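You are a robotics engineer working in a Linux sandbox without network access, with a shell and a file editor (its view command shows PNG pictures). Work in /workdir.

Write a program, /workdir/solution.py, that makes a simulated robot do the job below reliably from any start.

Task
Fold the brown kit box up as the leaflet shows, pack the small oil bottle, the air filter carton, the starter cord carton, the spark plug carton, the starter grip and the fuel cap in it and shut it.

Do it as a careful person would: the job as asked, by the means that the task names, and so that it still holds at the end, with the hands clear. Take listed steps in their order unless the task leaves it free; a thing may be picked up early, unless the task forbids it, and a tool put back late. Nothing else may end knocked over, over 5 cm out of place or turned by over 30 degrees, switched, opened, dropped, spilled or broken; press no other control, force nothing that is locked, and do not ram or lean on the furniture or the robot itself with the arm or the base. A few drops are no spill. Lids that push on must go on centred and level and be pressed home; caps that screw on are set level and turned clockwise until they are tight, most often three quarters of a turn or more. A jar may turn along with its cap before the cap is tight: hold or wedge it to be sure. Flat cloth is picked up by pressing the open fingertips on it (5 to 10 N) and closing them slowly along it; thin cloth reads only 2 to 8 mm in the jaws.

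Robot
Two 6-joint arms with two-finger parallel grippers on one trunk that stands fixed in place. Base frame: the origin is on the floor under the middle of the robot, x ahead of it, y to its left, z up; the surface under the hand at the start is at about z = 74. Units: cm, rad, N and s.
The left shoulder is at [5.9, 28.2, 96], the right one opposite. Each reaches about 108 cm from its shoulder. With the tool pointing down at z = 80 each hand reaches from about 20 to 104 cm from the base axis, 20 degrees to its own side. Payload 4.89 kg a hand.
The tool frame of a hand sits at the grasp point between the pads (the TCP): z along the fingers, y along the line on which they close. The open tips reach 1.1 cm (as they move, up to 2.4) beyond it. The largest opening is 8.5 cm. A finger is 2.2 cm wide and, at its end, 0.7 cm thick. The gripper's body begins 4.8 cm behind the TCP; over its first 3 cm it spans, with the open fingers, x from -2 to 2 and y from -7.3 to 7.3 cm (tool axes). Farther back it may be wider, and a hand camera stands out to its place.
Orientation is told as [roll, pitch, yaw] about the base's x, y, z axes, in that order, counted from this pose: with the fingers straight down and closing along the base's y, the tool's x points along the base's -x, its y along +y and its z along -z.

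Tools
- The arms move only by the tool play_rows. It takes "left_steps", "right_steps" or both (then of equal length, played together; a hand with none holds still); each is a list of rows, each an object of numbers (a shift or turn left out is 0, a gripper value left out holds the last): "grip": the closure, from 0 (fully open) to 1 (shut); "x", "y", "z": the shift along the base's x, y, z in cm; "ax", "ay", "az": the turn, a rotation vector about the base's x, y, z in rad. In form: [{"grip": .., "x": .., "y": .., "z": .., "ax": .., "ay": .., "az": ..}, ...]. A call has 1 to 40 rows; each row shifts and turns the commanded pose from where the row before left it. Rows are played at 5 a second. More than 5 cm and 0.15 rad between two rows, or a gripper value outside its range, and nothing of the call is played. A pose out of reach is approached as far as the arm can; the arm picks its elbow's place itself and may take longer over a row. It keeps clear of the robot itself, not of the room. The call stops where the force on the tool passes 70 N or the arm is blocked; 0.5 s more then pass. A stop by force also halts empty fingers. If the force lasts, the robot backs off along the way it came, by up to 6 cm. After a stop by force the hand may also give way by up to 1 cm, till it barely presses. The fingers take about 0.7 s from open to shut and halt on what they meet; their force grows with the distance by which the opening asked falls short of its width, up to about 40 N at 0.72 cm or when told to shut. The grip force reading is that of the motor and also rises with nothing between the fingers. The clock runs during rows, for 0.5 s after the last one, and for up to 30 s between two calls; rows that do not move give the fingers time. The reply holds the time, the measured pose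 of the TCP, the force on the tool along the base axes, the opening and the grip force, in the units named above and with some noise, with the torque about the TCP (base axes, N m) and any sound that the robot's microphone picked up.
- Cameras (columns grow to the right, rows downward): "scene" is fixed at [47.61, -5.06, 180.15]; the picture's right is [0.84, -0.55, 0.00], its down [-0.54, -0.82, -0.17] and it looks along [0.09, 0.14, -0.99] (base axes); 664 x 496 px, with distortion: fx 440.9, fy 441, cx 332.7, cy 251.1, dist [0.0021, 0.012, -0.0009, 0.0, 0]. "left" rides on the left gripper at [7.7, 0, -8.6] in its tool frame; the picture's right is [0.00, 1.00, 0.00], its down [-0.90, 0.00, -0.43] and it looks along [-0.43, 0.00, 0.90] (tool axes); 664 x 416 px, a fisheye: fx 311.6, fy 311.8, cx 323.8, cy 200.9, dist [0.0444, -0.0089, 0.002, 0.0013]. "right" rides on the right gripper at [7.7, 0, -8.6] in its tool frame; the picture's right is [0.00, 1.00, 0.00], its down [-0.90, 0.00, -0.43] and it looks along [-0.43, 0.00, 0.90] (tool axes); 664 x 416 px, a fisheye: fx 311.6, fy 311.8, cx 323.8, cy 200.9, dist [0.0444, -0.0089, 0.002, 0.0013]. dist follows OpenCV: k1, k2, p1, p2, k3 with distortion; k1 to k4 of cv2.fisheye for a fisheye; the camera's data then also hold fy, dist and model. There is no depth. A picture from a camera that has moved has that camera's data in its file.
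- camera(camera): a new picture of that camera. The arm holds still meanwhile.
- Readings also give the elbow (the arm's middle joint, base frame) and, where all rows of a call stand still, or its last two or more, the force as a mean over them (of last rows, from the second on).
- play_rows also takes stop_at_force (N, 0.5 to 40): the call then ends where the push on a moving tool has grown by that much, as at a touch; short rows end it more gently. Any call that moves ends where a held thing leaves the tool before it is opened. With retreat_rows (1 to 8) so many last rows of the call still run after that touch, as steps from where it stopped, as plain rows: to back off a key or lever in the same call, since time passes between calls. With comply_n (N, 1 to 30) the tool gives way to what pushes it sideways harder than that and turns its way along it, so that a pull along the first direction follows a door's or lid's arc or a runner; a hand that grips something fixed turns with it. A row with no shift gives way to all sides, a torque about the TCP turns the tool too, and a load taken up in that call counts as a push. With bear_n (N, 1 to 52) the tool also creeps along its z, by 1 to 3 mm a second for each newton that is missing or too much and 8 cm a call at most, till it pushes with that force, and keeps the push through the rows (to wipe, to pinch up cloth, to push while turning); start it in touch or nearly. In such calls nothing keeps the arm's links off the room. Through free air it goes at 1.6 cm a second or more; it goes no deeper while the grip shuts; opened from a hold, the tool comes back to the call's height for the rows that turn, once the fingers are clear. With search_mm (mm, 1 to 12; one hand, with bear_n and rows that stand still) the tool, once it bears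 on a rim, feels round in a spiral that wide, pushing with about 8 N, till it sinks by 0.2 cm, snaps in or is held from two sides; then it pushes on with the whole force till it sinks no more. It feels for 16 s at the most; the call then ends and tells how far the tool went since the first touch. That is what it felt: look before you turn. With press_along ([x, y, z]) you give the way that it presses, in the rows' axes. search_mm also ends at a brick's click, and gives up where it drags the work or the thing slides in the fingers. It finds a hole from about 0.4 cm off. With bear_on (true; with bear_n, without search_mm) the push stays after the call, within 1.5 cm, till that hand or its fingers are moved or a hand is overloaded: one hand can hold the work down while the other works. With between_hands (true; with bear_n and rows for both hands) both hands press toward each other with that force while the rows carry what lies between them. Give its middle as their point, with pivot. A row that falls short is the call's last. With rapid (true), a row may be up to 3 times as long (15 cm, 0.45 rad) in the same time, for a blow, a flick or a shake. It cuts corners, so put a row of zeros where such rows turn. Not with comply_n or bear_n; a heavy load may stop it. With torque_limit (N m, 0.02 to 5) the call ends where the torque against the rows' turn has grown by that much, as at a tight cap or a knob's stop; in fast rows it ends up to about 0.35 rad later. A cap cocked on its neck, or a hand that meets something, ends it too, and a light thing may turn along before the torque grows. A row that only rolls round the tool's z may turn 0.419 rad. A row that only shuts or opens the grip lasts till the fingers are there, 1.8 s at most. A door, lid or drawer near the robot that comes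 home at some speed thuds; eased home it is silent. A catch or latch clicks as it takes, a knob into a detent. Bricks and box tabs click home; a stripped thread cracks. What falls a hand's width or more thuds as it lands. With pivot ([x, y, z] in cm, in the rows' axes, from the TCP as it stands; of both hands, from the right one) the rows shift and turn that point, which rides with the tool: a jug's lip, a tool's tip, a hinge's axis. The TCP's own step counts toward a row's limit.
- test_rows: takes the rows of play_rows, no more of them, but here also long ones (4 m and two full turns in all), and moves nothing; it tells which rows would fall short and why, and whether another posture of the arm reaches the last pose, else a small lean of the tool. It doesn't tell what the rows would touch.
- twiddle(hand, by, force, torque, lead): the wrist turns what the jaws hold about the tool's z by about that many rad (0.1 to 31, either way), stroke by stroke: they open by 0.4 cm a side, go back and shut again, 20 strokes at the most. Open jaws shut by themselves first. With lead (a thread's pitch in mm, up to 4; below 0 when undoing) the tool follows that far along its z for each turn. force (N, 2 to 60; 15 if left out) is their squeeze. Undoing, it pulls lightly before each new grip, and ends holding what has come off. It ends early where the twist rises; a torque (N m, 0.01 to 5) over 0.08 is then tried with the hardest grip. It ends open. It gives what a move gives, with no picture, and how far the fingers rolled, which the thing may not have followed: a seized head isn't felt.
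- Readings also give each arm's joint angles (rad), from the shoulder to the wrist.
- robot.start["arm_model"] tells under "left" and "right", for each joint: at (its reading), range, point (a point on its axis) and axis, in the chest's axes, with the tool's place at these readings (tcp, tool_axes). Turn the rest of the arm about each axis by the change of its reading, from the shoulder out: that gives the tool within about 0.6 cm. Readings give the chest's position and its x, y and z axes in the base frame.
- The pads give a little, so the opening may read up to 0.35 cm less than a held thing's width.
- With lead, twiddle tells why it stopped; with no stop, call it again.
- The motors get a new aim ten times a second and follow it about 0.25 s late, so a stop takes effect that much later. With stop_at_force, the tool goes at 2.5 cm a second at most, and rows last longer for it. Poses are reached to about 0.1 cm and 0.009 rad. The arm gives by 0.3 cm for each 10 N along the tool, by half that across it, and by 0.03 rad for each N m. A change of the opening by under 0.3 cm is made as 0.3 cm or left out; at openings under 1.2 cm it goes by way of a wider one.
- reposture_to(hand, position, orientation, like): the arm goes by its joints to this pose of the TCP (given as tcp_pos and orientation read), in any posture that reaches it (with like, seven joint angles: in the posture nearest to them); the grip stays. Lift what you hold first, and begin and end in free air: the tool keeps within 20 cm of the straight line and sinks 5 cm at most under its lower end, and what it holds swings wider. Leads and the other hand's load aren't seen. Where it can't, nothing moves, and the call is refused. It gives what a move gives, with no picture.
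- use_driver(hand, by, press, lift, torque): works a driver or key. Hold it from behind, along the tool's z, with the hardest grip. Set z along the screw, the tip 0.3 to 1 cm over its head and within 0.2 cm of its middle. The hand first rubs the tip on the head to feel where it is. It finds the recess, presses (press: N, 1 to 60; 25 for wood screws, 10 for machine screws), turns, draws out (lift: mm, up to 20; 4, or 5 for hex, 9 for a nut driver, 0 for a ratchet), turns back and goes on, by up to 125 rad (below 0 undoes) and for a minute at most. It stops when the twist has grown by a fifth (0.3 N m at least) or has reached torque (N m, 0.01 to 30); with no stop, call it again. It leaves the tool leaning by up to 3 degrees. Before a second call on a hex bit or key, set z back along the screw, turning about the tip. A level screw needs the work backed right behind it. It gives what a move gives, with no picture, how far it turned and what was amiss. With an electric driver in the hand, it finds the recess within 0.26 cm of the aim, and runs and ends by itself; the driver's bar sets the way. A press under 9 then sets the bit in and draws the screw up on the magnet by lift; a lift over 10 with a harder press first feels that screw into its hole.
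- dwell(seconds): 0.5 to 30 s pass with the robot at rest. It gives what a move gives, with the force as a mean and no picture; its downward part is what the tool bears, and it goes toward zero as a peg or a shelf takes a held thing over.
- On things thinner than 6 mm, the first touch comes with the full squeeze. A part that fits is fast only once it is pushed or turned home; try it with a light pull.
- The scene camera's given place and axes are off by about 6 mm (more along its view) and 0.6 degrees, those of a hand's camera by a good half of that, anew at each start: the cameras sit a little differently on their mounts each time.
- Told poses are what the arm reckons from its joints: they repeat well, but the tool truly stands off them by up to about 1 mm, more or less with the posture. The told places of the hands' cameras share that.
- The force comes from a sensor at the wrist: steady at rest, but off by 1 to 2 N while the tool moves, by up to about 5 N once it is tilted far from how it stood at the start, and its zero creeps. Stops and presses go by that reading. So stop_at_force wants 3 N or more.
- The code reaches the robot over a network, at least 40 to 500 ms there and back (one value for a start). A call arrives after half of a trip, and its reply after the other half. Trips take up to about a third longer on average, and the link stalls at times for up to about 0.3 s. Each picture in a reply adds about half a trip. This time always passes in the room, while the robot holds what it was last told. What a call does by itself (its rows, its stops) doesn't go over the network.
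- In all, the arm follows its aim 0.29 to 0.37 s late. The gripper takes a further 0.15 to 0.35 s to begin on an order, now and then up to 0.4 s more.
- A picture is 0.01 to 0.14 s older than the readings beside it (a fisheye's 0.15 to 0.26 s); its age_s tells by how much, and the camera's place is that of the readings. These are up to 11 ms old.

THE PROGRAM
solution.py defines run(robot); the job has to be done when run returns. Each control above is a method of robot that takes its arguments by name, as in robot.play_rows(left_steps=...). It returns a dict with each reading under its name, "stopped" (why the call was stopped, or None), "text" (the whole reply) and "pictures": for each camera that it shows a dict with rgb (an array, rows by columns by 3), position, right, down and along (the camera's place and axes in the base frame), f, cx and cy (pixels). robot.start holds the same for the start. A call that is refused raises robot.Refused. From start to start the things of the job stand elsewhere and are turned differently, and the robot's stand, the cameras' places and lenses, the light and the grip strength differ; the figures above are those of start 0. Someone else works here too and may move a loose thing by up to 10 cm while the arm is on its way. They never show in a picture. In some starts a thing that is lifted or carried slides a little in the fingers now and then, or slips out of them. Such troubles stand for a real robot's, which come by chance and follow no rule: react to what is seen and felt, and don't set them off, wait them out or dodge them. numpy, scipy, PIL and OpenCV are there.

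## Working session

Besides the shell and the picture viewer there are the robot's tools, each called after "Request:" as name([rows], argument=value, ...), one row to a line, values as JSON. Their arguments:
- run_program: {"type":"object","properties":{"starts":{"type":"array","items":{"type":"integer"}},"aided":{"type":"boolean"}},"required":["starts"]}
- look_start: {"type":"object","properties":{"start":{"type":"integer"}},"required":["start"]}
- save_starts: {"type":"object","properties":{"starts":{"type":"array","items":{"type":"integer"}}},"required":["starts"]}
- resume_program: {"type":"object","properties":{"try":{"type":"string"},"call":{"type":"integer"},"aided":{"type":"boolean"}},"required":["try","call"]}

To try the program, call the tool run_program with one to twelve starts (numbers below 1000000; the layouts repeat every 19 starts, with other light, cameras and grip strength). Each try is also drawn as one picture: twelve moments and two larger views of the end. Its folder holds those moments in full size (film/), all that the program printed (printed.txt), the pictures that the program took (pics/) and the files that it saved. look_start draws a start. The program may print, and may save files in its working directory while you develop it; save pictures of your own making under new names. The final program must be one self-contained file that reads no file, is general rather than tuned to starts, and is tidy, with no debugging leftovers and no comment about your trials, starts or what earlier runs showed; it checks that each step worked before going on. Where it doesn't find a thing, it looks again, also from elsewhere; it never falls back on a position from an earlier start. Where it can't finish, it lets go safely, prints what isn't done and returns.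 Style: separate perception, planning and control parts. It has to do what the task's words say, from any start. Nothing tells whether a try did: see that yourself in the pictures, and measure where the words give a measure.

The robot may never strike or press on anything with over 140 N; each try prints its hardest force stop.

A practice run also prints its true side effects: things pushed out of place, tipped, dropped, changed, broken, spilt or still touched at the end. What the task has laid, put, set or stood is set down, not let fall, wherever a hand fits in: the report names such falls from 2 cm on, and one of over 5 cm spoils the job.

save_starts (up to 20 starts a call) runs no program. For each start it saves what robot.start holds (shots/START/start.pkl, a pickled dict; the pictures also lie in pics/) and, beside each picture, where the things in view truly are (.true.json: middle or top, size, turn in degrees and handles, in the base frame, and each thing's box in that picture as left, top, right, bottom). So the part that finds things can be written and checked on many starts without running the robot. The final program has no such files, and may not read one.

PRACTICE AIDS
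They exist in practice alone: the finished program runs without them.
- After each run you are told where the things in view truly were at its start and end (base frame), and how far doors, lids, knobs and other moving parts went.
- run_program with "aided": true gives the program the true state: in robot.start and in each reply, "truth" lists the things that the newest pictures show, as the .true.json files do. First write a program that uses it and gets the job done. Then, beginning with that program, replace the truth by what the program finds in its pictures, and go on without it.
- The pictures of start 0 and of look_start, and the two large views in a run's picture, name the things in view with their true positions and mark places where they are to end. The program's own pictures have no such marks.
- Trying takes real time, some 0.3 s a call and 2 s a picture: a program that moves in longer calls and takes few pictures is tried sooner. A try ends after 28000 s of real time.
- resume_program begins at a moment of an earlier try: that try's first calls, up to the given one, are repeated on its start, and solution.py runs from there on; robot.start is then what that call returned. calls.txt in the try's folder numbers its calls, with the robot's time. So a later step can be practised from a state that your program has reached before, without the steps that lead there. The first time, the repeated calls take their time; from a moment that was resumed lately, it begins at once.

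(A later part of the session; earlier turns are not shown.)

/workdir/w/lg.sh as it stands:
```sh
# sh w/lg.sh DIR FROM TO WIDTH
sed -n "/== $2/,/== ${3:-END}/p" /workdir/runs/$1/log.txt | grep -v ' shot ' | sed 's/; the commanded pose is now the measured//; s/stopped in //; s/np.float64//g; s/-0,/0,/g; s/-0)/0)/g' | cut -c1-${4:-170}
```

```bash
cd /workdir && cat src/a_head.py src/c_plan.py
```

```text
"""Fold the brown kit box, pack the six parts in it and shut it.

Lengths are in cm, forces in N, angles in degrees unless a name says otherwise.
The box frame has u across the box (toward the robot), v from the front wall
toward the lid and w up from the table.
"""
import re
from contextlib import suppress
from dataclasses import dataclass, replace
from typing import Optional

import cv2
import numpy as np
from scipy import ndimage
from scipy.optimize import least_squares
from scipy.spatial.transform import Rotation

# ----------------------------------------------------------------------------
# Geometry
# ----------------------------------------------------------------------------

HANDS = ('left', 'right')
U, V, W = np.eye(3)
TABLE_Z = 74.0
TOOL_DOWN = np.diag([-1.0, 1.0, -1.0])
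MAX_GAP = 8.5
FINGER_WIDTH, FINGER_THICK = 2.2, 0.7

CARD = 0.3
HALF_WIDTH, HALF_DEPTH, WALL = 10.65, 8.15, 5.1
EAR_V, EAR = 7.85, 5.7
WALL_TOP, INNER_WALL = 0.7, 4.95
LID_V, LID_HALF, LID = HALF_DEPTH + WALL, 10.2, 15.3
FLAP_V, FLAP, WING = LID_V + LID, 4.2, 4.2


class Trouble(Exception):
    """A step did not work out."""


class Slip(Trouble):
    """What was carried has left the fingers."""


def sind(angle):
    return np.sin(np.radians(angle))


def cosd(angle):
    return np.cos(np.radians(angle))


def heading(angle):
    return np.array([cosd(angle), sind(angle), 0.0])


def turn(axis, angle):
    return Rotation.from_rotvec(np.asarray(axis, float) * np.radians(angle)).as_matrix()


def wrap(angle, period=360.0):
    return (angle + period / 2) % period - period / 2


def pose(position, rotation):
    matrix = np.eye(4)
    matrix[:3, :3], matrix[:3, 3] = rotation, position
    return matrix


def shifted(matrix, shift):
    return pose(matrix[:3, 3] + shift, matrix[:3, :3])


def difference(first, second):
    """The shift and the rotation vector (rad) from one pose to another."""
    return np.r_[second[:3, 3] - first[:3, 3], Rotation.from_matrix(second[:3, :3] @ first[:3, :3].T).as_rotvec()]


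def between(first, second, part):
    step = difference(first, second) * part
    return pose(first[:3, 3] + step[:3], Rotation.from_rotvec(step[3:]).as_matrix() @ first[:3, :3])


def tip_reach(gap):
    """How far the fingertips stand beyond the TCP at this opening."""
    return np.sqrt(5.75 ** 2 - (gap / 2 - 0.55) ** 2) - 3.3


@dataclass(frozen=True)
class BoxFrame:
    """Where the box lies. `heading` is the direction from its front wall to its lid."""
    x: float
    y: float
    heading: float

    @property
    def side(self):
        """+1 with the lid on the robot's right, -1 (a mirrored frame) with it on its left."""
        return 1.0 if sind(self.heading) < 0 else -1.0

    @property
    def axes(self):
        v = heading(self.heading)
        return np.column_stack([self.side * np.cross(v, W), v, W])

    @property
    def front_hand(self):
        return 'left' if self.side > 0 else 'right'

    @property
    def lid_hand(self):
        return 'right' if self.side > 0 else 'left'

    def points(self, local):
        return np.asarray(local, float) @ self.axes.T + [self.x, self.y, TABLE_Z]

    def local(self, points):
        return (np.asarray(points, float) - [self.x, self.y, TABLE_Z]) @ self.axes

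    def tool_pose(self, local):
        return pose(self.points(local[:3, 3]), self.axes @ local[:3, :3] * [1, self.side, 1])

    def local_pose(self, matrix):
        return pose(self.local(matrix[:3, 3]), self.axes.T @ matrix[:3, :3] * [1, self.side, 1])


@dataclass(frozen=True)
class Way:
    """A waypoint: the tool's pose, the speed to it (cm/s), a new opening, and a rest there (s)."""
    pose: np.ndarray
    speed: float = 22.0
    gap: Optional[float] = None
    rest: float = 0.0



# ----------------------------------------------------------------------------
# Planning: poses of the hand
# ----------------------------------------------------------------------------

def hand_down(camera, lean=0.0, toward=0.0):
    """Fingers down and the camera at the heading `camera`, then leant toward another heading."""
    x = heading(camera)
    upright = np.column_stack([x, np.cross(-W, x), -W])
    return turn(np.cross(W, heading(toward)), lean) @ upright


def half_span(rotation, direction, gap=0.0):
    """How far the fingertips spread from their middle in a direction."""
    x, y, _ = np.abs(direction @ rotation)
    return x * FINGER_WIDTH / 2 + y * (gap / 2 + FINGER_THICK)


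def tips_at(point, rotation, gap=0.0):
    """The pose that has the fingertips' middle over a point and their lowest corner at its height."""
    middle = np.asarray(point, float) + W * half_span(rotation, W, gap)
    return pose(middle - rotation[:, 2] * tip_reach(gap), rotation)


def above(matrix, height):
    """The same pose with the TCP at this height."""
    return shifted(matrix, W * (height - matrix[2, 3]))


def wrist_turn(start, end):
    """The poses on the way to `end`; the wrist's stop bars any turn in which the camera passes the robot's forward direction."""
    first, last = (np.degrees(np.arctan2(matrix[1, 0], matrix[0, 0])) % 360 for matrix in (start, end))
    if abs(last - first) < 170:
        return [end]
    return [pose((start[:3, 3] + end[:3, 3]) / 2, hand_down((first + last) / 2)), end]


def outward(hand):
    """The sign of y on a hand's own side."""
    return 1 if hand == 'left' else -1


SURVEYS = (  # rounds of the left hand's stations: x, y, z and the camera's heading
    ((70, 22, 110, 270), (60, 24, 112, 180), (70, 32, 110, 90)),
    ((52, 40, 108, 180), (82, 38, 108, 180), (66, 42, 108, 100)),
    ((72, 18, 116, 200), (50, 30, 110, 250), (84, 26, 108, 130)))
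FRONT_LOOK = pose((0.0, -9.0, 28.0), hand_down(-90))
LID_LOOK = pose((0.0, 19.5, 28.0), hand_down(90))


def survey_pose(hand, station):
    x, y, z, camera = station
    return pose((x, y * outward(hand), z), hand_down(camera * outward(hand)))


def parking_pose(hand, frame):
    return pose((frame.x + 2, 42 * outward(hand), TABLE_Z + 24), hand_down(135 * outward(hand)))


# ----------------------------------------------------------------------------
# Planning: room to work (base frame)
# ----------------------------------------------------------------------------

BLANK_MIDDLE = 7.0 * V
SLIDE_SPOTS = [(0.0, -9.0, 0.0), (0.0, 23.0, 0.0)]
FINGER_SPOTS = [(su * u, v, 0.0) for su in (1, -1) for u, v in ((17.6, 0.0), (17.6, 4.0), (16.3, 25.5), (2.0, -24.0), (2.0, 35.0))]


def working_frame(frame, table_edge):
    """The nearest place at which the blank lies square to the robot, in reach and clear of the leaflet."""
    middle = np.clip(frame.points(BLANK_MIDDLE)[1] * frame.side, -7.0, 1.0)
    return BoxFrame(table_edge + 14.5, (middle + BLANK_MIDDLE[1]) * frame.side, -90.0 * frame.side)


def well_placed(frame, goal):
    return abs(frame.x - goal.x) < 1.2 and abs(frame.y - goal.y) < 2.0 and abs(wrap(frame.heading - goal.heading)) < 3.5


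def frames_between(start, goal, count, share=1.0):
    """The blank's places on a share of its way, as it slides and turns about its middle."""
    frames = []
    for part in np.linspace(0, share, count + 1)[1:]:
        angle = start.heading + part * wrap(goal.heading - start.heading)
        middle = (1 - part) * start.points(BLANK_MIDDLE) + part * goal.points(BLANK_MIDDLE)
        frames.append(BoxFrame(*(middle - BLANK_MIDDLE[1] * heading(angle))[:2], angle))
    return frames


def travel(start, end):
    """How far the two spots by which the blank is slid move from one of its places to another."""
    return (end.points(SLIDE_SPOTS) - start.points(SLIDE_SPOTS)).ravel()


def working_area(start, goal):
    """The polygon that the blank sweeps and the fingers need round it."""
    points = [frame.points(BLANK.points) for frame in [start] + frames_between(start, goal, 4)] + [goal.points(FINGER_SPOTS)]
    return cv2.convexHull(np.vstack(points)[:, :2].astype(np.float32))


def footprint(part, found):
    """The corners and the sides' middles of the oblong that a part covers."""
    corners = block(-part.length / 2, part.length / 2, -part.width / 2, part.width / 2) @ turn(W, found.heading)[:2, :2].T + found.xy
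    return np.vstack([corners, (corners + np.roll(corners, 1, 0)) / 2])


def clearance(area, part, found):
    """How far a part lies outside a polygon."""
    return min(-cv2.pointPolygonTest(area, tuple(map(float, point)), True) for point in footprint(part, found))


def free_spot(area, table_edge, part, found, others):
    """The nearest place for a part, on its own side, that is clear of the working area and the other parts."""
    spots = [Found(table_edge + x, y * np.sign(found.y), found.heading, found.match) for x in range(7, 31) for y in range(20, 53)]
    spots.sort(key=lambda spot: np.linalg.norm(spot.xy - found.xy))
    for room, spacing in ((4.5, 9.5), (3.0, 8.0)):
        for spot in spots:
            if all(np.linalg.norm(spot.xy - other.xy) > spacing for other in others) and clearance(area, part, spot) > room:
                return spot
    raise Trouble(f'no free spot for the {part.name}')


# ----------------------------------------------------------------------------
# Planning: taking and placing the parts (base frame)
# ----------------------------------------------------------------------------

SLOTS = {  # u, v and the direction of the part's length
    BOTTLE: (-4.5, 3.0, 0), FILTER: (6.2, 2.6, 0), CORD: (-5.8, -2.85, 90),
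    PLUG: (1.8, -2.15, 90), GRIP: (6.1, -3.05, 90), CAP: (-1.8, -2.3, 0)}
GRASP_LEVEL = 0.5
UPRIGHT_REACH = 89.0


@dataclass(frozen=True)
class Grasp:
    """How a hand takes a part: the tool's pose, and how far the part's middle lies from it toward the camera."""
    hand: str
    part: Part
    pose: np.ndarray
    offset: float
    floor: float

    @property
    def upright(self):
        return self.pose[2, 2] < -0.9999

    @property
    def hover(self):
        return shifted(self.pose, -10.0 * self.pose[:3, 2])


def leaning(hand, xy):
    """How far, and toward which heading, a hand has to lean to reach a place on the table."""
    back = np.array([6.0, 42.0 * outward(hand)]) - xy
    return np.interp(np.linalg.norm(back) - UPRIGHT_REACH, [0, 8, 11, 14.5, 16.5], [0, 20, 30, 45, 58]), np.degrees(np.arctan2(back[1], back[0]))


def plan_grasp(hand, part, found, floor):
    """Across the part's width, with the camera turned away from the leaflet."""
    liked = 150 * outward(hand)
    camera = liked if part.round else liked + wrap(found.heading - liked, 180)
    point = np.r_[found.xy, TABLE_Z + floor + GRASP_LEVEL] + part.grasp * heading(found.heading)
    rotation = hand_down(camera, *leaning(hand, point[:2]))
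    return Grasp(hand, part, tips_at(point, rotation, part.width), -part.grasp * cosd(found.heading - camera), floor)


def plan_hook(hand, part, found):
    """The shut fingers behind a part that is too far out, and the pull that brings it within an upright hand's reach."""
    _, back = leaning(hand, found.xy)
    depth = abs(cosd(found.heading - back)) * part.length / 2 + abs(sind(found.heading - back)) * part.width / 2
    point = np.r_[found.xy, TABLE_Z + GRASP_LEVEL] - (depth + 1.4) * heading(back)
    pull = next(length for length in range(30) if not leaning(hand, found.xy + length * heading(back)[:2])[0]) + 1.5
    return tips_at(point, hand_down(back - 90 * outward(hand), leaning(hand, point[:2])[0], back)), pull * heading(back)


def slot_pose(grasp, frame):
    """The tool's pose with the part on the box's floor at its own place."""
    u, v, direction = SLOTS[grasp.part]
    camera = direction * (1 if grasp.hand == frame.lid_hand else -1)
    point = np.array([u, v, CARD + GRASP_LEVEL]) - grasp.offset * heading(camera)
    return frame.tool_pose(tips_at(point, hand_down(camera), grasp.part.width))


def floor_under(found, frame):
    """The height of what a part lies on: card within the box's bottom, else the table."""
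    u, v, _ = frame.local(np.r_[found.xy, TABLE_Z])
    return CARD if abs(u) < HALF_WIDTH and abs(v) < HALF_DEPTH else 0.0


def is_packed(part, found, frame):
    """Whether a part lies at its place and leaves room for the lid's wings and flap."""
    u, v, direction = SLOTS[part]
    askew = 0.0 if part.round else wrap(found.heading - frame.heading - 90 - direction, 180)
    outline = frame.local(np.c_[footprint(part, found), np.zeros(8)])
    at_place = np.linalg.norm(outline.mean(0)[:2] - (u, v)) < 1.2 and abs(askew) < 15
    return at_place and abs(outline[:, 0]).max() < 9.7 and outline[:, 1].min() > -7.0


def route(start, end, height, table_edge):
    """Poses from one place to over another at a height over the table, keeping in front of the leaflet."""
    start, end = above(start, max(start[2, 3], TABLE_Z + height)), above(end, TABLE_Z + height)
    if np.linalg.norm(start[:2, 3] - end[:2, 3]) < 8:
        return [start, end]
    leave, arrive = (shifted(matrix, U * min(0.0, table_edge + 28 - matrix[0, 3])) for matrix in (start, end))
    return [start, leave, *wrist_turn(leave, arrive), end]


def over_lid(poses, frame):
    """A route in short stages, lifted where it passes the raised lid."""
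    stages = poses[:1]
    for start, end in zip(poses, poses[1:]):
        count = int(np.linalg.norm(difference(start, end)[:3]) / 4.0) + 1
        stages += [between(start, end, (k + 1) / count) for k in range(count)]

    def lowest(matrix):
        u, v, _ = frame.local(matrix[:3, 3])
        return TABLE_Z + 21.5 - 1.5 * np.hypot(max(abs(u) - 15.5, 0), max(abs(v - 22.0) - 9.0, 0))

    return [above(matrix, max(matrix[2, 3], lowest(matrix))) for matrix in stages]


# ----------------------------------------------------------------------------
# Planning: the folds (box frame)
# ----------------------------------------------------------------------------

RUB_GAP, RUB_PRESS = 7.0, 0.55


@dataclass(frozen=True)
class Panel:
    """A panel that hinges at `crease` (on the table) and lies along `out` while it is flat."""
    crease: np.ndarray
    out: np.ndarray
    length: float
    camera: float

    def finger(self, rotation, distance, height):
        """Shut fingers with their leading face this far out from the crease."""
        return tips_at(self.crease + self.out * (distance + half_span(rotation, self.out)) + W * height, rotation)

    def pad(self, distance):
        """Open jaws across the panel, the outer finger's pad on the table this far out and the other clear of the card."""
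        rotation = hand_down(self.camera, 4.0, np.degrees(np.arctan2(self.out[1], self.out[0])))
        return tips_at(self.crease + self.out * (distance - RUB_GAP / 2) - W * 0.1, rotation, RUB_GAP)

    def approach(self, height):
        """Comes down to the table beside the flat panel and closes in on its edge."""
        beside = self.pad(self.length + 0.9)
        return [Way(above(beside, height), gap=RUB_GAP, rest=0.2), Way(above(beside, 4)), Way(beside, 10), Way(self.pad(self.length - 0.2), 4)]

    def rub_up(self, start, end):
        """The arc from `start` along which the pad, pressed toward the crease, takes the edge up by friction."""
        radius = self.length - RUB_PRESS
        return [Way(shifted(start, radius * (self.out * (cosd(angle) - 1) + W * sind(angle))), 2.0 if angle < 45 else 3.5)
                for angle in range(8, end + 1, 8)]

    def let_back(self, arc):
        """Follows the edge back down the arc and leaves it."""
        return [Way(way.pose, 10) for way in arc[-2:5:-2]] + [Way(shifted(arc[4].pose, self.out * 0.3 + W * 0.3), 10),
                                                              Way(shifted(arc[2].pose, self.out * 1.8 + W * 0.6), 10)]

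    def push_at(self, rotation, angle, press=0.0, overlap=1.1):
        """The pose that holds the panel at an angle, with the fingers reaching below its edge."""
        reach = self.length if angle <= 90 else self.length - overlap
        distance = reach * cosd(angle) + CARD / 2 * sind(angle) - press
        height = CARD / 2 * (1 - cosd(angle)) + reach * sind(angle) - (overlap if angle <= 90 else 0)
        return self.finger(rotation, distance, max(height, 0.0))

    def push_over(self, now, rotation, end, hold, back):
        """Takes a panel that stands a little open on to the angle `end`, holds it there to set the crease and eases it back."""
        start = self.push_at(rotation, 16, -1.0)
        ways = [Way(above(now, 8)), Way(above(start, 8), gap=0.0), Way(start, 10)]
        ways += [Way(self.push_at(rotation, angle, np.interp(angle, [29, 75], [0.35, 0.0])), 7)
                 for angle in np.linspace(16, end, int((end - 16) / 11) + 2)]
        ways += [Way(ways[-1].pose, rest=hold)] + [Way(self.push_at(rotation, angle), 10) for angle in np.linspace(end, back, 5)[1:]]
        return ways + [Way(above(ways[-1].pose, 11))]


def side_panel(su, v):
    return Panel(np.array([su * HALF_WIDTH, v, 0.0]), su * U, WALL, 90)


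def wing_panel(su, v):
    return Panel(np.array([su * LID_HALF, v, 0.0]), su * U, WING, 90)


INNER_PANEL = Panel(-LID_V * V, -V, WALL_TOP + INNER_WALL, 0)
FLAP_PANEL = Panel(FLAP_V * V, V, FLAP, 0)


def plan_press(point, rotation, press, gap=0.0, level=CARD):
    """Bears down on the card with the fingertips."""
    touch = tips_at(np.r_[point, level], rotation, gap)
    return [Way(above(touch, 11), gap=gap), Way(shifted(touch, W * 0.6)), Way(shifted(touch, -W * press), 5)]


def plan_ear(su, sv, pinch=1.7):
    """Sweeps an ear round with one finger and pinches it toward its side, so that it sets square.

    The sweep begins low and far out: a push higher up tips the side wall in, and the ear then catches on the card below it.
    """
    rotation, gap = hand_down(90 * sv), 5.0

    def jaws(across, along, width, height=2.8):
        return tips_at([su * (HALF_WIDTH + across), sv * (EAR_V + along), height], rotation, width)

    def sweeping(angle):
        radius, height = np.interp(angle, [45, 80], [3.8, 3.0]), np.interp(angle, [45, 80], [1.2, 2.8])
        return jaws(0.2 + gap / 2 + FINGER_THICK * cosd(angle) - radius * sind(angle), radius * cosd(angle) + FINGER_WIDTH / 2, gap, height)

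    start = shifted(sweeping(0), su * U * 2.5)
    ways = [Way(above(start, 10), gap=0.0, rest=0.4), Way(shifted(start, W * 0.3)), Way(shifted(start, W * 0.3), gap=gap, rest=0.6)]
    ways += [Way(sweeping(angle), 6) for angle in (0, 22, 45, 62, 78, 90)]
    ways += [Way(jaws(-0.3, -0.1, gap), 7), Way(jaws(-1.6, -0.4, gap), 7, rest=0.4)]
    ways += [Way(jaws(-1.0, -1.3, 3.2), 5, gap=3.2), Way(jaws(0.35 - pinch / 2, -2.3, pinch), 3, gap=pinch, rest=2.0)]
    return ways + [Way(above(ways[-1].pose, 10), 12)]


def slope(angle):
    """The direction of a front panel that stands at this angle to its flat place."""
    return -V * cosd(angle) + W * sind(angle)


def wall_top(angle):
    return np.array([0.0, -HALF_DEPTH, CARD / 2]) + WALL * slope(angle)


def forking(wall, bend, depth=2.2, gap=CARD):
    """The jaws round the inner wall, their tips `depth` from the front wall's top."""
    tips = wall_top(wall) + depth * slope(wall + bend)
    rotation = hand_down(0, 90 - wall - bend, -90)
    return pose(tips - rotation[:, 2] * tip_reach(gap), rotation)


def plan_fork():
    """Takes the curled-up inner wall between the fingers."""
    return [Way(above(forking(0, 48, 8, 3), 11), gap=3.0), Way(forking(0, 48, 8, 3), rest=0.4), Way(forking(0, 48, 2.35, 3), 10),
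            Way(forking(0, 48, 2.2, 1.5), gap=1.5, rest=0.6), Way(forking(0, 48), gap=0.0, rest=0.8)]


def plan_front_crease():
    """Stands the front wall up by the inner wall to set its crease, eases it back and lets go."""
    ways = [Way(forking(wall, bend), 6) for wall, bend in ((10, 45), (20, 40), (35, 35), (50, 27), (65, 20), (80, 12), (88, 8))]
    ways += [Way(ways[-1].pose, rest=3.0), Way(forking(70, 20), 8), Way(forking(52, 28), 8, rest=0.4)]
    return ways + [Way(forking(52, 28, 2.2, 4.5), gap=4.5, rest=0.6), Way(forking(52, 28, 7.5, 4.5), 12)]


def rolling(wall, bend, lean, gap, radius):
    """The inner finger's tip on the inner wall, which is bent from the front wall by `bend`."""
    rotation = hand_down(0, lean, -90)
    along, normal = slope(wall + bend), slope(wall + bend - 90)
    contact = wall_top(wall) + WALL_TOP * slope(wall + min(bend, 90)) + (radius - WALL_TOP) * along + CARD / 2 * normal
    inward = -rotation[:, 1]
    corner = gap / 2 + (FINGER_THICK if inward @ normal < 0 else 0)
    return pose(contact - inward * corner - rotation[:, 2] * tip_reach(gap), rotation)


def plan_roll():
    """Rolls the inner wall over the ears with one finger, the other backing the front wall, and squeezes the two walls."""
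    start = shifted(rolling(45, 32, 15, 4.5, 4.1), -V * 2.2)
    ways = [Way(above(start, 14.5), gap=4.5), Way(start, rest=0.4)]
    ways += [Way(rolling(wall, bend, lean, 4.5, radius), 6) for wall, bend, lean, radius in (
        (50, 35, 15, 4.1), (62, 42, 15, 4.1), (77, 48, 18, 4.1), (89, 54, 20, 4.1), (90, 67, 20, 4.1),
        (90, 80, 20, 4.1), (90, 93, 20, 4.1), (90, 108, 15, 4.2), (90, 124, 8, 4.4))]
    ways += [Way(ways[-1].pose, rest=0.4), Way(rolling(90, 143, 0, 3.8, 5.2), 4, gap=3.8), Way(rolling(90, 156, 0, 2.9, 5.2), 3, gap=2.9, rest=0.6)]
    return ways + [Way(squeezing(3.5), 2, gap=3.5, rest=0.4)]


def squeezing(gap, lean=0.0):
    """The jaws across the front wall and the foot of the inner wall."""
    return tips_at((0.0, -HALF_DEPTH - CARD + gap / 2, CARD + 0.3), hand_down(0, lean, -90), gap)


def rising(angle):
    """The direction of a back panel that is turned by this angle from its flat place."""
    return V * cosd(angle) + W * sind(angle)


def lid_hinge(wall):
    return np.array([0.0, HALF_DEPTH, CARD / 2]) + WALL * rising(wall)


def pinching(wall, lid, flap, depth=2.0, gap=CARD):
    """The jaws round the flap, their tips `depth` from its crease."""
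    tips = lid_hinge(wall) + LID * rising(wall + lid) + depth * rising(wall + lid + flap)
    rotation = hand_down(0, 90 - wall - lid - flap, 90)
    return pose(tips - rotation[:, 2] * tip_reach(gap), rotation)


def plan_pinch():
    """Takes the creased flap between the fingers."""
    start = pinching(0, 0, 57, 8, 2.4)
    return [Way(above(start, 12), gap=2.4), Way(start, rest=0.4), Way(pinching(0, 0, 57, 2.0, 2.4), 8, rest=0.4),
            Way(pinching(0, 0, 57), gap=0.0, rest=0.8)]


def plan_back_crease():
    """Stands the back wall up by the flap to set its crease, eases it back and lets go."""
    ways = [Way(pinching(wall, np.interp(wall, [25, 60], [0, 7]), np.interp(wall, [0, 90], [57, 16])), 8)
            for wall in (8, 16, 24, 32, 40, 48, 56, 64, 72, 80, 87)]
    ways += [Way(ways[-1].pose, rest=2.4)] + [Way(pinching(wall, 8, flap), 12) for wall, flap in ((75, 30), (62, 40), (50, 48))]
    return ways + [Way(ways[-1].pose, rest=0.4), Way(pinching(50, 8, 48, 2.0, 4), gap=4.0, rest=0.6), Way(pinching(50, 8, 48, 7, 4), 12)]


def closing(wall, lid, radius, lean, gap=8.3):
    """The front one of the open fingertips on the lid's outer face, `radius` from its hinge."""
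    normal, rotation = rising(wall + lid - 90), hand_down(0, lean, 90)
    contact = lid_hinge(wall) + radius * rising(wall + lid) + CARD / 2 * normal
    corner = gap / 2 + (FINGER_THICK if rotation[:, 1] @ normal < 0 else 0)
    return pose(contact - rotation[:, 1] * corner - rotation[:, 2] * tip_reach(gap), rotation)


def straddling(lid, gap=8.3):
    """One fingertip on the lid and the other behind the back wall."""
    lean = np.interp(lid, [50, 64, 90], [45, 38, 18])
    return closing(90, lid, (gap * cosd(lean) - 0.15) / sind(lid), lean, gap)


def plan_lid_push():
    """Reaches under the raised lid from behind, pushes the back wall upright and the lid most of the way down."""
    start = closing(22, 0, 14, 50, 5.0)
    ways = [Way(pose((0, 33, 24), hand_down(45)), gap=5.0), Way(shifted(start, V * 7 + W * 5)), Way(shifted(start, V * 3)), Way(start, 10)]
    ways += [Way(closing(36, 0, 12.5, 50, 5.0), 10), Way(closing(50, 3, 12, 50), 10, gap=8.3)]
    ways += [Way(closing(*stage), 10) for stage in ((62, 4, 12, 48), (76, 5, 12, 45), (90, 5, 12, 45),
                                                    (90, 15, 11.5, 45), (90, 25, 10, 45), (90, 36, 8.5, 45))]
    return ways + [Way(straddling(lid), 5) for lid in (50, 56, 62)]


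def tucking(lid, flap, overlap):
    """The side of the shut fingers on the flap's edge, their tips `overlap` beyond it."""
    rotation = hand_down(0, 22, -90)
    edge = lid_hinge(90) + LID * rising(90 + lid) + FLAP * rising(90 + lid + flap) + CARD / 2 * rising(lid + flap)
    return pose(edge + rotation[:, 1] * FINGER_THICK + rotation[:, 2] * (overlap - tip_reach(0)), rotation)
```

```bash
cd /workdir && cat src/d_control.py src/dev.py; cat /tmp/exp.py; tail -c 1500 solution.py
```

```text
# ----------------------------------------------------------------------------
# Control: the arms
# ----------------------------------------------------------------------------

class Arms:
    """Turns waypoints into rows and keeps track of the readings and the commanded poses."""
    ROW_TIME, ROW_TURN, CALL_ROWS, GIVE = 0.2, 0.14, 40, 0.015

    def __init__(self, robot):
        self.robot = robot
        self.readings = dict(robot.start)
        self.aim = {hand: self.measured(hand) for hand in HANDS}
        self.adrift = set(HANDS)
        self.clicks = 0

    def measured(self, hand):
        rotation = Rotation.from_euler('xyz', self.readings[hand + '_orientation']).as_matrix()
        return pose(self.readings[hand + '_tcp_pos'], rotation @ TOOL_DOWN)

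    def force(self, hand):
        return np.array(self.readings[hand + '_contact_force'])

    def gap(self, hand):
        return self.readings[hand + '_finger_gap']

    def picture(self, hand):
        """A picture from a hand's camera, once the hand has come to rest in free air."""
        for _ in range(4):
            before = self.measured(hand)
            reply = self.robot.camera(camera=hand)
            self.readings.update(reply)
            if np.linalg.norm(difference(before, self.measured(hand))[:3]) < 0.04:
                break
        self.aim[hand] = self.measured(hand)
        return reply['pictures'][hand]

    def follow(self, paths, carrying=False, **options):
        """Plays the hands' waypoints together. Tells whether an asked-for force stop came."""
        lines = {hand: self._samples(hand, ways) for hand, ways in paths.items()}
        while any(lines.values()):
            length = max(map(len, lines.values()))
            lines = {hand: line + [(line[-1][0], None)] * (length - len(line)) for hand, line in lines.items()}
            stop = self._play({hand: line[:self.CALL_ROWS] for hand, line in lines.items()}, options)
            if stop is None:
                self.aim.update({hand: line[:self.CALL_ROWS][-1][0] for hand, line in lines.items()})
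                lines = {hand: line[self.CALL_ROWS:] for hand, line in lines.items()}
                continue
            intended, self.aim, self.adrift = self.aim, {hand: self.measured(hand) for hand in HANDS}, set(HANDS)
            if 'stop_at_force' in options and 'as was asked' in stop:
                return True
            if 'left the tool' not in stop:
                raise Trouble(stop)
            if carrying:
                raise Slip(stop)
            row = int(re.search(r'row (\d+)', stop).group(1))
            lines = {hand: self._rejoined(hand, lines.get(hand, [(intended[hand], None)] * row), row) for hand in HANDS}
        for hand in paths:
            if 'bear_n' in options:
                self.adrift.add(hand)
                self.aim[hand] = shifted(self.measured(hand), -self.GIVE * self.force(hand))
            elif hand in self.adrift and np.linalg.norm(self.force(hand)) < 2.0:
                self.adrift.remove(hand)
                self.aim[hand] = self.measured(hand)
        return False

    def _play(self, lines, options):
        """One call of the robot. Returns why it ended early, or None."""
        reply = self.robot.play_rows(**{hand + '_steps': self._rows(hand, line) for hand, line in lines.items()}, **options)
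        self.readings.update(reply)
        notes = reply['text'].splitlines()
        self.clicks += sum(note.count('click') for note in notes if note.startswith('heard'))
        return reply['stopped'] or next((note for note in notes if 'out of reach' in note), None)

    def _samples(self, hand, ways):
        """One pose and opening (or None) for each row."""
        samples, last = [], self.aim[hand]
        for way in ways:
            line = []
            for target in wrist_turn(last, way.pose):
                step = difference(last, target)
                count = int(np.ceil(max(np.linalg.norm(step[:3]) / (way.speed * self.ROW_TIME),
                                        np.linalg.norm(step[3:]) / self.ROW_TURN, 1e-3)))
                line += [between(last, target, (k + 1) / count) for k in range(count)]
                last = target
            line += [last] * int(round(way.rest / self.ROW_TIME))
            samples += [(line[0], way.gap)] + [(matrix, None) for matrix in line[1:]]
        return samples

    def _rows(self, hand, samples):
        rows, last = [], self.aim[hand]
        for target, gap in samples:
            rows.append(dict(zip(('x', 'y', 'z', 'ax', 'ay', 'az'), difference(last, target).tolist())))
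            if gap is not None:
                rows[-1]['grip'] = float(np.clip(1 - gap / MAX_GAP, 0, 1))
            last = target
        return rows

    def _rejoined(self, hand, line, done):
        """What is left of a path after a harmless stop, from where the hand stands."""
        gaps = [gap for _, gap in line[:done] if gap is not None]
        return self._samples(hand, [Way(line[done - 1][0], gap=gaps[-1] if gaps else None)]) + line[done:]


# ---------------------------------------------------------------- development only
np.set_printoptions(precision=2, suppress=True, linewidth=200)
LOG = open('log.txt', 'w')
def log(*a):
    LOG.write(' '.join(map(str, a)) + '\n'); LOG.flush()
import os
log(os.getcwd())
class Spy:
    """Wraps the robot, logs every call and keeps the truth."""
    def __init__(s, robot):
        s.r = robot; s.start = robot.start; s.Refused = robot.Refused; s.n = 0; s.truth = {}; s.frame = None; s.last = {}; s.tag = ''; s.always = (); s.note(robot.start)
    def note(s, r):
        s.fresh = {t['name'].replace('brown kit box ', ''): t for t in r.get('truth', [])}; s.truth.update(s.fresh)
    def true_frame(s):
        b = s.truth['brown kit box']; return BoxFrame(b['centre'][0], b['centre'][1], b['yaw'] + 90)
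    def angles(s):
        now = {(''.join(w[0] for w in n.split()) if ' ' in n else n): round(t['now']) for n, t in s.fresh.items() if 'now' in t}
        b = s.fresh.get('brown kit box')
        if b: now['box'] = (b['centre'][0], b['centre'][1], b['centre'][2], b['yaw'], b['tilt'])
        o = ' '.join(f'{k}={v}' for k, v in now.items() if s.last.get(k, 0) != v or k in s.always); s.last.update(now); return o
    def __getattr__(s, name):
        def call(**kw):
            r = getattr(s.r, name)(**kw); s.n += 1; s.lastr = r
            if name == 'test_rows': return r
            s.note(r); o = f'#{s.n} {s.tag}'; s.tag = ''
            if name == 'camera': o += ' shot ' + kw['camera']
            else:
                o += f" {r['t']:.0f}s"
                for h in HANDS:
                    if h + '_steps' in kw or name == 'dwell':
                        p, F = np.array(r[h + '_tcp_pos']), np.array(r[h + '_contact_force'])
                        if s.frame: p, F = s.frame.local(p), F @ s.frame.axes
                        o += f" {h[0].upper()}({p[0]:.1f},{p[1]:.1f},{p[2]:.1f}) F({F[0]:.0f},{F[1]:.0f},{F[2]:.0f}) g{r[h + '_finger_gap']:.1f}/{r.get(h + '_gripper_force', 0):.0f}"
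                extra = [l for l in r['text'].split('\n') if l.strip() and not l.startswith(('t:', 'left_', 'right_', 'chest', 'stopped', 'stops so far')) and 'joints allow' not in l]
                if r['stopped'] or extra: o += ' !! ' + (r['stopped'] or '')[:100] + ' / '.join(extra)[:200]
            log(o, s.angles()); return r
        return call

import pickle, traceback
SPY = None; BENCH = None; META = []
def DBG(*a): log('>>', *a)
def tname(p): return 'small oil bottle' if p is BOTTLE else p.name
def INHAND(packer, grasp):
    v = packer.bench.view(grasp.hand); t = SPY.truth[tname(grasp.part)]; T = packer.arms.measured(grasp.hand)
    DBG('inhand', grasp.part.name, (np.array(t['centre']) - T[:3, 3]) @ T[:3, :3], 'planned', round(grasp.offset, 1), 'tilt', t['tilt'])
def ferr():
    t = SPY.true_frame(); f = BENCH.frame
    return f'err({t.local([f.x, f.y, 74])[0]:.1f},{t.local([f.x, f.y, 74])[1]:.1f},{wrap(f.heading - t.heading):.1f})'
def _patch():
    B = Bench; view0, sharp0, init0 = B.view, B.sharpen, B.__init__
    def init(s, robot):
        global BENCH
        init0(s, robot); BENCH = s
        if RESUME:
            d = pickle.load(open(f'/workdir/runs/{RESUME[0]}/state_{RESUME[1]}.pkl', 'rb'))
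            s.frame = BoxFrame(*d['frame']); s.table_edge = d['edge']; s.parts = {p: Found(*d['parts'][p.name]) for p in PARTS if p.name in d['parts']}
            for h in HANDS: s.cameras[h].mount, s.cameras[h].tint, s.cameras[h].card_warmth = (*d['cams'][h], d['cams'][h][1][0] - d['cams'][h][1][2] + .25)[:3]
            s.lid_raised = RESUME[1] in ('pack', 'shut_lid'); s.arms.aim = d['aim']; s.arms.adrift = d['adrift']; SPY.n = d['n']; SPY.frame = s.frame; SPY.truth = {**d['truth'], **SPY.truth}
    def view(s, hand):
        v = view0(s, hand)
        META.append(dict(n=SPY.n, hand=hand, step=SPY.step, by=[f.name for f in traceback.extract_stack()[-6:-1]], truth=dict(SPY.truth), tool=s.arms.measured(hand), gap=s.arms.gap(hand),
                         frame=s.frame and (s.frame.x, s.frame.y, s.frame.heading), mount=s.cameras[hand].mount, tint=s.cameras[hand].tint, card=s.cameras[hand].card_warmth, edge=s.table_edge,
                         pic={k: w for k, w in SPY.lastr['pictures'][hand].items() if k != 'rgb'}, png=cv2.imencode('.png', np.asarray(SPY.lastr['pictures'][hand]['rgb']))[1]))
        pickle.dump(META[-1], open('meta.pkl', 'ab')); return v
    def sharpen(s, views, *o):
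        r = sharp0(s, views, *o); SPY.frame = s.frame
        DBG('sharpen', r, ferr(), [round(float(support(views, s.frame, k)), 2) for k in o]); return r
    B.__init__, B.view, B.sharpen = init, view, sharpen
    fp0 = find_part
    def fp(views, part, *a):
        f = fp0(views, part, *a); t = SPY.truth.get(tname(part))
        if len(views) <= 2 or f is None:
            DBG('find', part.name, 'NONE' if f is None else '%.1f,%.1f,%d/%.2f' % (f.x - t['centre'][0], f.y - t['centre'][1], 0 if part.round else wrap(f.heading - t['yaw'], 180), f.match),
                t and (BENCH.frame.local(t['centre']), round(wrap(t['yaw'] - BENCH.frame.heading - 90, 180)), t['tilt']))
        return f
    globals()['find_part'] = fp
    def wrapstep(cls, name):
        f = getattr(cls, name)
        def g(s, *a):
            b = BENCH; SPY.step = name
            if RESUME and name == RESUME[1]: SPY.on = True
            if not SPY.on: return
            if b.frame:
                SPY.frame = b.frame
                pickle.dump(dict(frame=(b.frame.x, b.frame.y, b.frame.heading), edge=b.table_edge, parts={p.name: (k.x, k.y, k.heading, k.match) for p, k in b.parts.items()},
                                 cams={h: (c.mount, c.tint, c.card_warmth) for h, c in b.cameras.items()}, aim=b.arms.aim, adrift=b.arms.adrift, n=SPY.n, truth=SPY.truth), open(f'state_{name}.pkl', 'wb'))
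            log('==', name, 'call', SPY.n, 't', round(b.arms.readings['t']), *([ferr()] if b.frame else []), ' '.join(f'{k}={v}' for k, v in SPY.last.items() if v and k != 'box'))
            try: r = f(s, *a)
            except Exception as e:
                log('== FAIL', name, repr(e)[:300], ' '.join(f'{k}={v}' for k, v in SPY.last.items() if v)); raise
            if name == UNTIL:
                log('== STOP', ' '.join(f'{k}={v}' for k, v in SPY.last.items() if v)); raise Trouble('dev stop')
            return r
        setattr(cls, name, g)
    for cls, names in ((Bench, 'survey'), (Packer, 'clear_working_area gather pack'), (Folder, 'square_blank fold_sides fold_ears fold_front crease_lid raise_lid shut_lid')):
        for name in names.split(): wrapstep(cls, name)
_run = run
def run(robot):
    global SPY
    SPY = Spy(robot); SPY.on = not RESUME; SPY.step = ''; _patch()
    try: _run(SPY)
    except Exception: log('== CRASH', traceback.format_exc()); raise
    log('== END t', round(BENCH.arms.readings['t']), ' '.join(f'{k}={v}' for k, v in SPY.last.items() if v))
    if BENCH.frame and SPY.truth:
        f = SPY.true_frame(); log('== parts', *[f"{p.name.split()[-2][:4]}{f.local(SPY.truth[tname(p)]['centre']).round(1).tolist()}" for p in PARTS])
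def _exp(s):
    bench=s.bench; hand=bench.front; panel=INNER_PANEL; SPY.always=('iw','wt','fw')
    bench.move({hand: panel.approach(10)})
    bench.move({hand: [Way(bench.at(hand), rest=1.2)]}, bear_n=EXP[0], press_along=(bench.frame.axes @ -panel.out).tolist())
    start=bench.at(hand); radius=panel.length-RUB_PRESS
    for angle in range(8,89,8):
        slack=np.interp(angle,EXP[1],EXP[2])
        bench.move({hand:[Way(shifted(start, (radius+slack)*(panel.out*cosd(angle)+W*sind(angle))-radius*panel.out),2.0)]}); bench.view(hand)
    raise Trouble('exp')
Folder._grip_inner_wall=_exp
}' for k, v in SPY.last.items() if v)); raise Trouble('dev stop')
            return r
        setattr(cls, name, g)
    for cls, names in ((Bench, 'survey'), (Packer, 'clear_working_area gather pack'), (Folder, 'square_blank fold_sides fold_ears fold_front crease_lid raise_lid shut_lid')):
        for name in names.split(): wrapstep(cls, name)
_run = run
def run(robot):
    global SPY
    SPY = Spy(robot); SPY.on = not RESUME; SPY.step = ''; _patch()
    try: _run(SPY)
    except Exception: log('== CRASH', traceback.format_exc()); raise
    log('== END t', round(BENCH.arms.readings['t']), ' '.join(f'{k}={v}' for k, v in SPY.last.items() if v))
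    if BENCH.frame and SPY.truth:
        f = SPY.true_frame(); log('== parts', *[f"{p.name.split()[-2][:4]}{f.local(SPY.truth[tname(p)]['centre']).round(1).tolist()}" for p in PARTS])
RESUME=('046_start36','fold_front'); UNTIL=''
def _exp(s):
    bench=s.bench; hand=bench.front; panel=INNER_PANEL; SPY.always=('iw','wt','fw')
    bench.move({hand: panel.approach(10)})
    bench.move({hand: [Way(bench.at(hand), rest=1.2)]}, bear_n=EXP[0], press_along=(bench.frame.axes @ -panel.out).tolist())
    start=bench.at(hand); radius=panel.length-RUB_PRESS
    for angle in range(8,89,8):
        slack=np.interp(angle,EXP[1],EXP[2])
        bench.move({hand:[Way(shifted(start, (radius+slack)*(panel.out*cosd(angle)+W*sind(angle))-radius*panel.out),2.0)]}); bench.view(hand)
    raise Trouble('exp')
Folder._grip_inner_wall=_exp
EXP=(15,[0,90],[0,0])
```

```bash
cd /workdir && ls runs | tail -15; sh w/lg.sh 046_start36 fold_front END 200 | head -40; echo; cat runs/047*/log.txt | cut -c1-200 | head -40
```

```text
045_start7
045_start9
046_start21
046_start22
046_start26
046_start27
046_start28
046_start29
046_start31
046_start33
046_start35
046_start36
046_start37
046_start47
047_start36
== fold_front call 83 t 205 err(-0.2,0.0,0.3) rbe=86 rs=88 lf=1 lfe=88 rfe=88 ls=86 lbe=88
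#84  209s L(-0.0,-15.4,1.9) F(0,-5,3) g7.1/3 
#85  211s L(-0.1,-15.3,1.8) F(1,-14,2) g7.3/8 
#86  216s L(-0.0,-9.9,7.0) F(-1,-2,2) g7.1/2 iw=71 wt=26 box=(64.3, -0.3, 74.1, -180.0, 0)
#87  219s L(0.0,-16.1,4.5) F(1,0,0) g7.0/0 iw=34 wt=10 fw=1
#88  225s L(-0.0,-16.3,3.5) F(3,-4,-2) g0.3/19 iw=33 wt=11 fw=5
#89  234s L(0.1,-12.3,10.2) F(2,0,-1) g4.5/0 iw=18 wt=8 fw=46
#90  235s L(0.0,-13.0,13.8) F(1,0,-1) g4.5/0 
#91  242s L(-0.0,-6.6,3.0) F(1,3,0) g3.5/1 iw=121 fw=89 wt=22 lfe=90 rfe=90
#92  244s L(-0.0,-7.5,2.8) F(1,-3,0) g1.6/23 iw=126 fw=91 wt=43
#93  246s L(-0.0,-7.9,2.8) F(1,2,-1) g0.9/24 fw=90 iw=121 wt=58
#94  250s L(-0.0,-7.9,12.0) F(0,0,0) g3.0/0 iw=71 wt=29 fw=52
#95  251s L(-0.0,-7.7,7.9) F(2,1,6) g0.0/19 iw=90 wt=34 fw=43 lfe=91
#96  253s L(-0.0,-7.7,7.8) F(5,-1,19) g0.0/18 lfe=92 rfe=91
#97  256s L(-0.0,-7.7,7.8) F(8,-1,33) g0.0/14 lfe=97 rfe=95
#98  260s L(0.1,-9.1,27.0) F(0,0,0) g8.5/0 fw=44 lfe=88 iw=71
>> front 0 0.0 0.45
#100  269s L(-0.2,-6.7,4.1) F(-1,6,7) g4.9/4 iw=81 fw=68 wt=37 lfe=120 rfe=88
#101  270s L(-0.3,-6.8,3.4) F(2,-2,4) g5.7/2 !! row 5 (left hand): the held thing left the tool o fw=64 wt=38 lfe=98
#102  271s L(-0.1,-6.6,3.3) F(-5,0,9) g6.0/3 R(-0.2,3.5,2.9) F(0,2,33) g0.0/15 lfe=97 rfe=87
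#103  273s L(-0.1,-7.2,3.3) F(-3,0,8) g5.6/2 iw=82 fw=59 lfe=90
#104  275s L(-0.1,-5.9,3.0) F(-1,-3,8) g7.0/3 iw=83 fw=63 lfe=95 rfe=92
#105  276s L(-0.1,-5.3,3.0) F(0,-5,16) g7.3/5 iw=82 fw=68 lfe=98 rfe=96
#106  278s L(-0.1,-5.1,3.0) F(1,-7,19) g7.3/6 iw=80 fw=70 wt=39 lfe=100 rfe=98
#107  279s L(-0.1,-5.1,3.0) F(1,-7,19) g7.3/6 wt=40
#108  281s L(-0.1,-5.1,3.0) F(1,-7,18) g7.3/6 
#109  282s L(-0.1,-5.1,3.0) F(0,-6,19) g7.3/5 
#110  284s L(-0.1,-5.1,3.0) F(1,-7,19) g7.3/6 
#111  285s L(-0.1,-5.1,3.0) F(0,-6,19) g7.3/6 
#112  287s L(-0.1,-5.1,3.0) F(1,-6,18) g7.3/5 box=(64.4, -0.3, 74.1, -180.0, 0)
#113  288s L(-0.1,-5.1,3.0) F(0,-6,19) g7.3/6 
#114  290s L(-0.1,-5.1,3.0) F(1,-6,18) g7.3/6 
#115  291s L(-0.1,-5.1,3.0) F(1,-6,19) g7.3/6 
#116  293s L(-0.1,-5.1,3.0) F(0,-6,18) g7.3/6 iw=79
#117  294s L(-0.1,-5.1,3.0) F(0,-6,18) g7.3/6 
#118  296s L(-0.1,-5.1,3.0) F(0,-6,18) g7.3/6 
#119  297s L(-0.1,-5.1,3.0) F(0,-6,18) g7.3/5 
#120  298s L(-0.1,-5.1,3.0) F(0,-6,18) g7.3/5 wt=41
#121  300s L(-0.1,-5.1,3.0) F(0,-6,18) g7.3/6 
#122  302s L(-0.1,-5.1,3.0) F(0,-6,18) g7.3/5 fw=69

/workdir/runs/047_start36
== fold_front call 83 t 205 err(-0.2,0.0,0.3) 
#84  209s L(-0.1,-15.4,1.9) F(1,-5,3) g7.1/3 iw=0 wt=0 fw=0 lbe=88 rbe=86 lfe=88 rfe=88 box=(64.2, -0.3, 74.1, -180.0, 0)
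#85  211s L(-0.0,-15.2,1.8) F(0,-13,1) g7.3/8 iw=0 wt=0 fw=0
#86  212s L(-0.0,-15.2,2.4) F(0,-13,0) g7.3/7 iw=2 wt=2 fw=1
#87  shot left iw=2 wt=2 fw=1
#88  214s L(-0.1,-14.9,3.3) F(1,-15,2) g7.3/9 iw=8 wt=8 fw=1 box=(64.3, -0.3, 74.1, -180.0, 0)
#89  shot left iw=8 wt=8 fw=1
#90  215s L(-0.1,-14.6,3.9) F(1,-17,3) g7.4/10 iw=12 wt=12 fw=0 box=(64.3, -0.4, 74.1, -180.0, 0)
#91  shot left iw=12 wt=12 fw=0
#92  216s L(-0.1,-14.2,4.6) F(-2,-17,6) g7.5/11 iw=18 wt=15 fw=0
#93  shot left iw=18 wt=15 fw=0
#94  217s L(-0.1,-13.9,5.1) F(-1,-16,7) g7.5/10 iw=25 wt=15 fw=0
#95  shot left iw=25 wt=15 fw=0
#96  218s L(-0.1,-13.3,5.7) F(-1,-12,8) g7.4/9 iw=35 wt=15 fw=0
#97  shot left iw=35 wt=15 fw=0
#98  220s L(-0.1,-12.7,6.1) F(-2,-12,10) g7.4/9 iw=44 wt=15 fw=0
#99  shot left iw=44 wt=15 fw=0
#100  221s L(-0.0,-12.2,6.4) F(-3,-10,12) g7.3/8 iw=54 wt=13 fw=0
#101  shot left iw=54 wt=13 fw=0
#102  222s L(-0.0,-11.3,6.6) F(-3,-5,10) g7.2/6 iw=69 fw=0 wt=10
#103  shot left iw=69 fw=0 wt=10
#104  224s L(0.2,-10.7,6.3) F(1,-4,0) g7.1/2 iw=64 fw=9 wt=12
#105  shot left iw=64 fw=9 wt=12
#106  225s L(0.1,-10.1,6.8) F(3,-4,-1) g7.1/2 iw=64 fw=15 wt=13
#107  shot left iw=64 fw=15 wt=13
== FAIL fold_front Trouble('exp') iw=64 wt=13 fw=15 lbe=88 rbe=86 lfe=88 rfe=88 box=(64.3, -0.4, 74.1, -180.0, 0)
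#108  230s L(-0.1,-10.1,24.0) F(-0,0,-1) g8.1/0 ls=86 rs=88 fw=0
#109  235s R(0.1,3.5,24.0) F(-1,-1,-1) g1.0/0 iw=33 fw=0 wt=2 box=(64.2, -0.4, 74.1, -180.0, 0)
== END t 235 iw=33 wt=2 lbe=88 rbe=86 lfe=88 rfe=88 box=(64.2, -0.4, 74.1, -180.0, 0) ls=86 rs=88
== parts oil[-10.9, 48.5, 1.0] filt[-23.1, -24.8, 1.0] cord[8.4, -32.6, 1.0] plug[-29.9, -30.0, 1.1] star[7.6, 41.4, 0.9] fuel[-18.0, 42.3, 1.0]
```

```bash
cd /workdir && for d in runs/046_* runs/045_*; do echo -n "$d: "; awk '/== fold_front/{f=1} /== crease_lid/{f=0} f' $d/log.txt | sed -n '2,7p' | grep -o 'F([^)]*)\|iw=[-0-9]*\|wt=[-0-9]*\|fw=[-0-9]*' | tr '\n' ' '; echo; done
```

```text
runs/046_start21: F(0,-2,3) F(1,-12,2) F(-1,-3,8) iw=18 wt=72 F(0,1,-0) iw=6 wt=34 fw=1 F(-1,6,-1) iw=9 wt=38 F(0,1,-0) iw=3 wt=27 fw=44 
runs/046_start22: F(1,-5,2) F(0,-13,1) F(3,-4,8) iw=17 wt=74 F(-0,0,1) iw=5 wt=36 fw=1 F(3,0,1) iw=7 wt=39 fw=2 F(1,-1,0) iw=2 wt=26 fw=46 
runs/046_start26: F(0,-1,0) F(1,-16,1) F(1,-3,6) iw=15 wt=75 F(1,1,0) iw=4 wt=36 fw=1 F(-2,3,1) iw=7 wt=40 F(-0,1,0) iw=1 wt=28 fw=44 
runs/046_start27: F(1,-2,2) F(2,-14,0) F(-1,-4,8) iw=16 wt=75 F(-0,1,1) iw=4 wt=36 fw=1 F(-3,4,2) iw=7 wt=40 fw=0 F(-0,0,1) iw=2 wt=29 fw=44 
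runs/046_start28: F(0,-6,1) F(1,-14,0) F(0,-4,8) iw=15 wt=75 F(0,0,-0) iw=4 wt=36 F(-2,4,-0) iw=6 wt=40 fw=2 F(-0,0,-0) iw=1 wt=28 fw=44 
runs/046_start29: F(-0,-2,2) F(-1,-15,0) F(0,-4,2) iw=14 fw=8 wt=69 F(0,0,0) iw=4 wt=32 fw=1 F(2,5,1) iw=9 wt=38 F(1,1,0) iw=2 wt=27 fw=44 
runs/046_start31: F(-2,0,0) F(-1,-14,1) F(-1,-3,8) iw=16 wt=75 F(-1,1,0) iw=4 wt=37 fw=1 F(0,3,-1) iw=7 wt=40 F(-0,-0,-0) iw=1 wt=29 fw=44 
runs/046_start33: F(-0,-1,2) F(0,-14,0) F(2,-4,8) iw=15 wt=74 F(-0,-0,0) iw=4 wt=36 fw=1 F(0,2,-1) iw=6 wt=40 fw=2 F(-0,0,-0) iw=2 wt=28 fw=44 
runs/046_start35: F(0,-2,2) F(0,-15,1) F(0,-4,2) iw=14 fw=8 wt=68 F(-0,0,-0) iw=5 wt=32 fw=1 F(-1,3,-1) iw=9 wt=38 F(-0,0,-0) iw=3 wt=27 fw=44 
runs/046_start36: F(0,-5,3) F(1,-14,2) F(-1,-2,2) iw=71 wt=26 F(1,0,-0) iw=34 wt=10 fw=1 F(3,-4,-2) iw=33 wt=11 fw=5 F(2,0,-1) iw=18 wt=8 fw=46 
runs/046_start37: F(-1,-4,1) F(1,-14,1) F(1,-4,9) iw=16 wt=74 F(0,0,0) iw=5 wt=35 F(3,2,0) iw=6 wt=40 fw=2 F(0,0,-0) iw=2 wt=27 fw=45 
runs/046_start47: F(0,-2,2) F(0,-14,2) F(1,-3,8) iw=16 wt=74 F(0,0,0) iw=5 wt=35 fw=1 F(0,5,0) iw=8 wt=39 fw=0 F(0,0,-1) iw=2 wt=28 fw=44 
runs/045_start0: F(0,-2,2) F(0,-14,0) F(-0,-4,9) iw=17 wt=73 F(-0,0,1) iw=6 wt=35 fw=1 F(1,1,2) iw=8 wt=38 F(0,-0,0) iw=3 wt=27 fw=44 
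runs/045_start1: F(0,-2,2) F(0,-13,1) F(2,-4,9) iw=16 wt=75 F(1,0,1) iw=4 wt=36 fw=1 F(2,2,2) iw=7 wt=40 fw=0 F(1,-1,0) iw=1 wt=30 fw=43 
runs/045_start11: F(-0,-0,0) F(-1,-14,1) F(-2,-3,8) iw=18 wt=72 F(0,1,-0) iw=7 wt=34 fw=1 F(1,2,-2) iw=8 wt=38 F(-0,0,-1) iw=4 wt=27 fw=44 
runs/045_start13: F(1,-3,2) F(-1,-13,1) F(0,-4,8) iw=15 wt=76 F(0,0,0) iw=4 wt=36 fw=1 F(3,-0,1) iw=5 wt=41 fw=2 F(-0,1,0) iw=1 wt=28 fw=45 
runs/045_start15: F(0,-6,0) F(0,-14,1) F(2,-5,10) iw=16 wt=72 F(0,-0,1) iw=4 wt=34 F(2,0,2) iw=7 wt=39 fw=2 F(1,-1,1) iw=1 wt=27 fw=45 
runs/045_start17: F(-1,-6,1) F(-0,-15,2) F(-0,-4,8) iw=17 wt=74 F(0,0,1) iw=5 wt=35 F(-1,-2,1) iw=7 wt=40 fw=1 F(-0,-0,0) iw=2 wt=27 fw=44 
runs/045_start2: F(0,-1,2) F(0,-13,0) F(-1,-3,8) iw=16 wt=75 F(0,0,1) iw=4 wt=36 fw=1 F(-2,5,1) iw=7 wt=40 fw=0 F(-0,1,0) iw=1 wt=28 fw=44 
runs/045_start4: F(0,-2,1) F(0,-15,0) F(0,-4,10) iw=18 wt=73 F(-0,-0,0) iw=6 wt=34 fw=1 F(0,2,1) iw=8 wt=39 F(0,-1,-0) iw=3 wt=27 fw=44 
runs/045_start5: F(-1,-3,1) F(-2,-14,-0) F(1,-3,8) iw=17 wt=73 F(-0,-0,-1) iw=5 wt=35 fw=1 F(-0,1,0) iw=7 wt=39 fw=2 F(0,-0,-0) iw=3 wt=26 fw=45 
runs/045_start6: F(1,-1,1) F(1,-13,0) F(2,-5,9) iw=15 wt=74 F(1,-0,0) iw=4 wt=36 fw=1 F(3,3,0) iw=6 wt=40 fw=2 F(1,-1,-0) iw=2 wt=28 fw=44 
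runs/045_start7: F(-0,-2,1) F(-1,-14,-0) F(3,-4,8) iw=15 wt=76 F(0,0,-0) iw=4 wt=36 fw=1 F(-1,1,0) iw=6 wt=40 F(-0,-0,-0) iw=1 wt=28 fw=45 
runs/045_start9: F(-1,-2,1) F(0,-14,-0) F(0,-4,7) iw=16 wt=74 F(-0,0,-0) iw=5 wt=36 fw=1 F(-2,2,0) iw=8 wt=39 F(-0,0,-0) iw=2 wt=28 fw=44 
```

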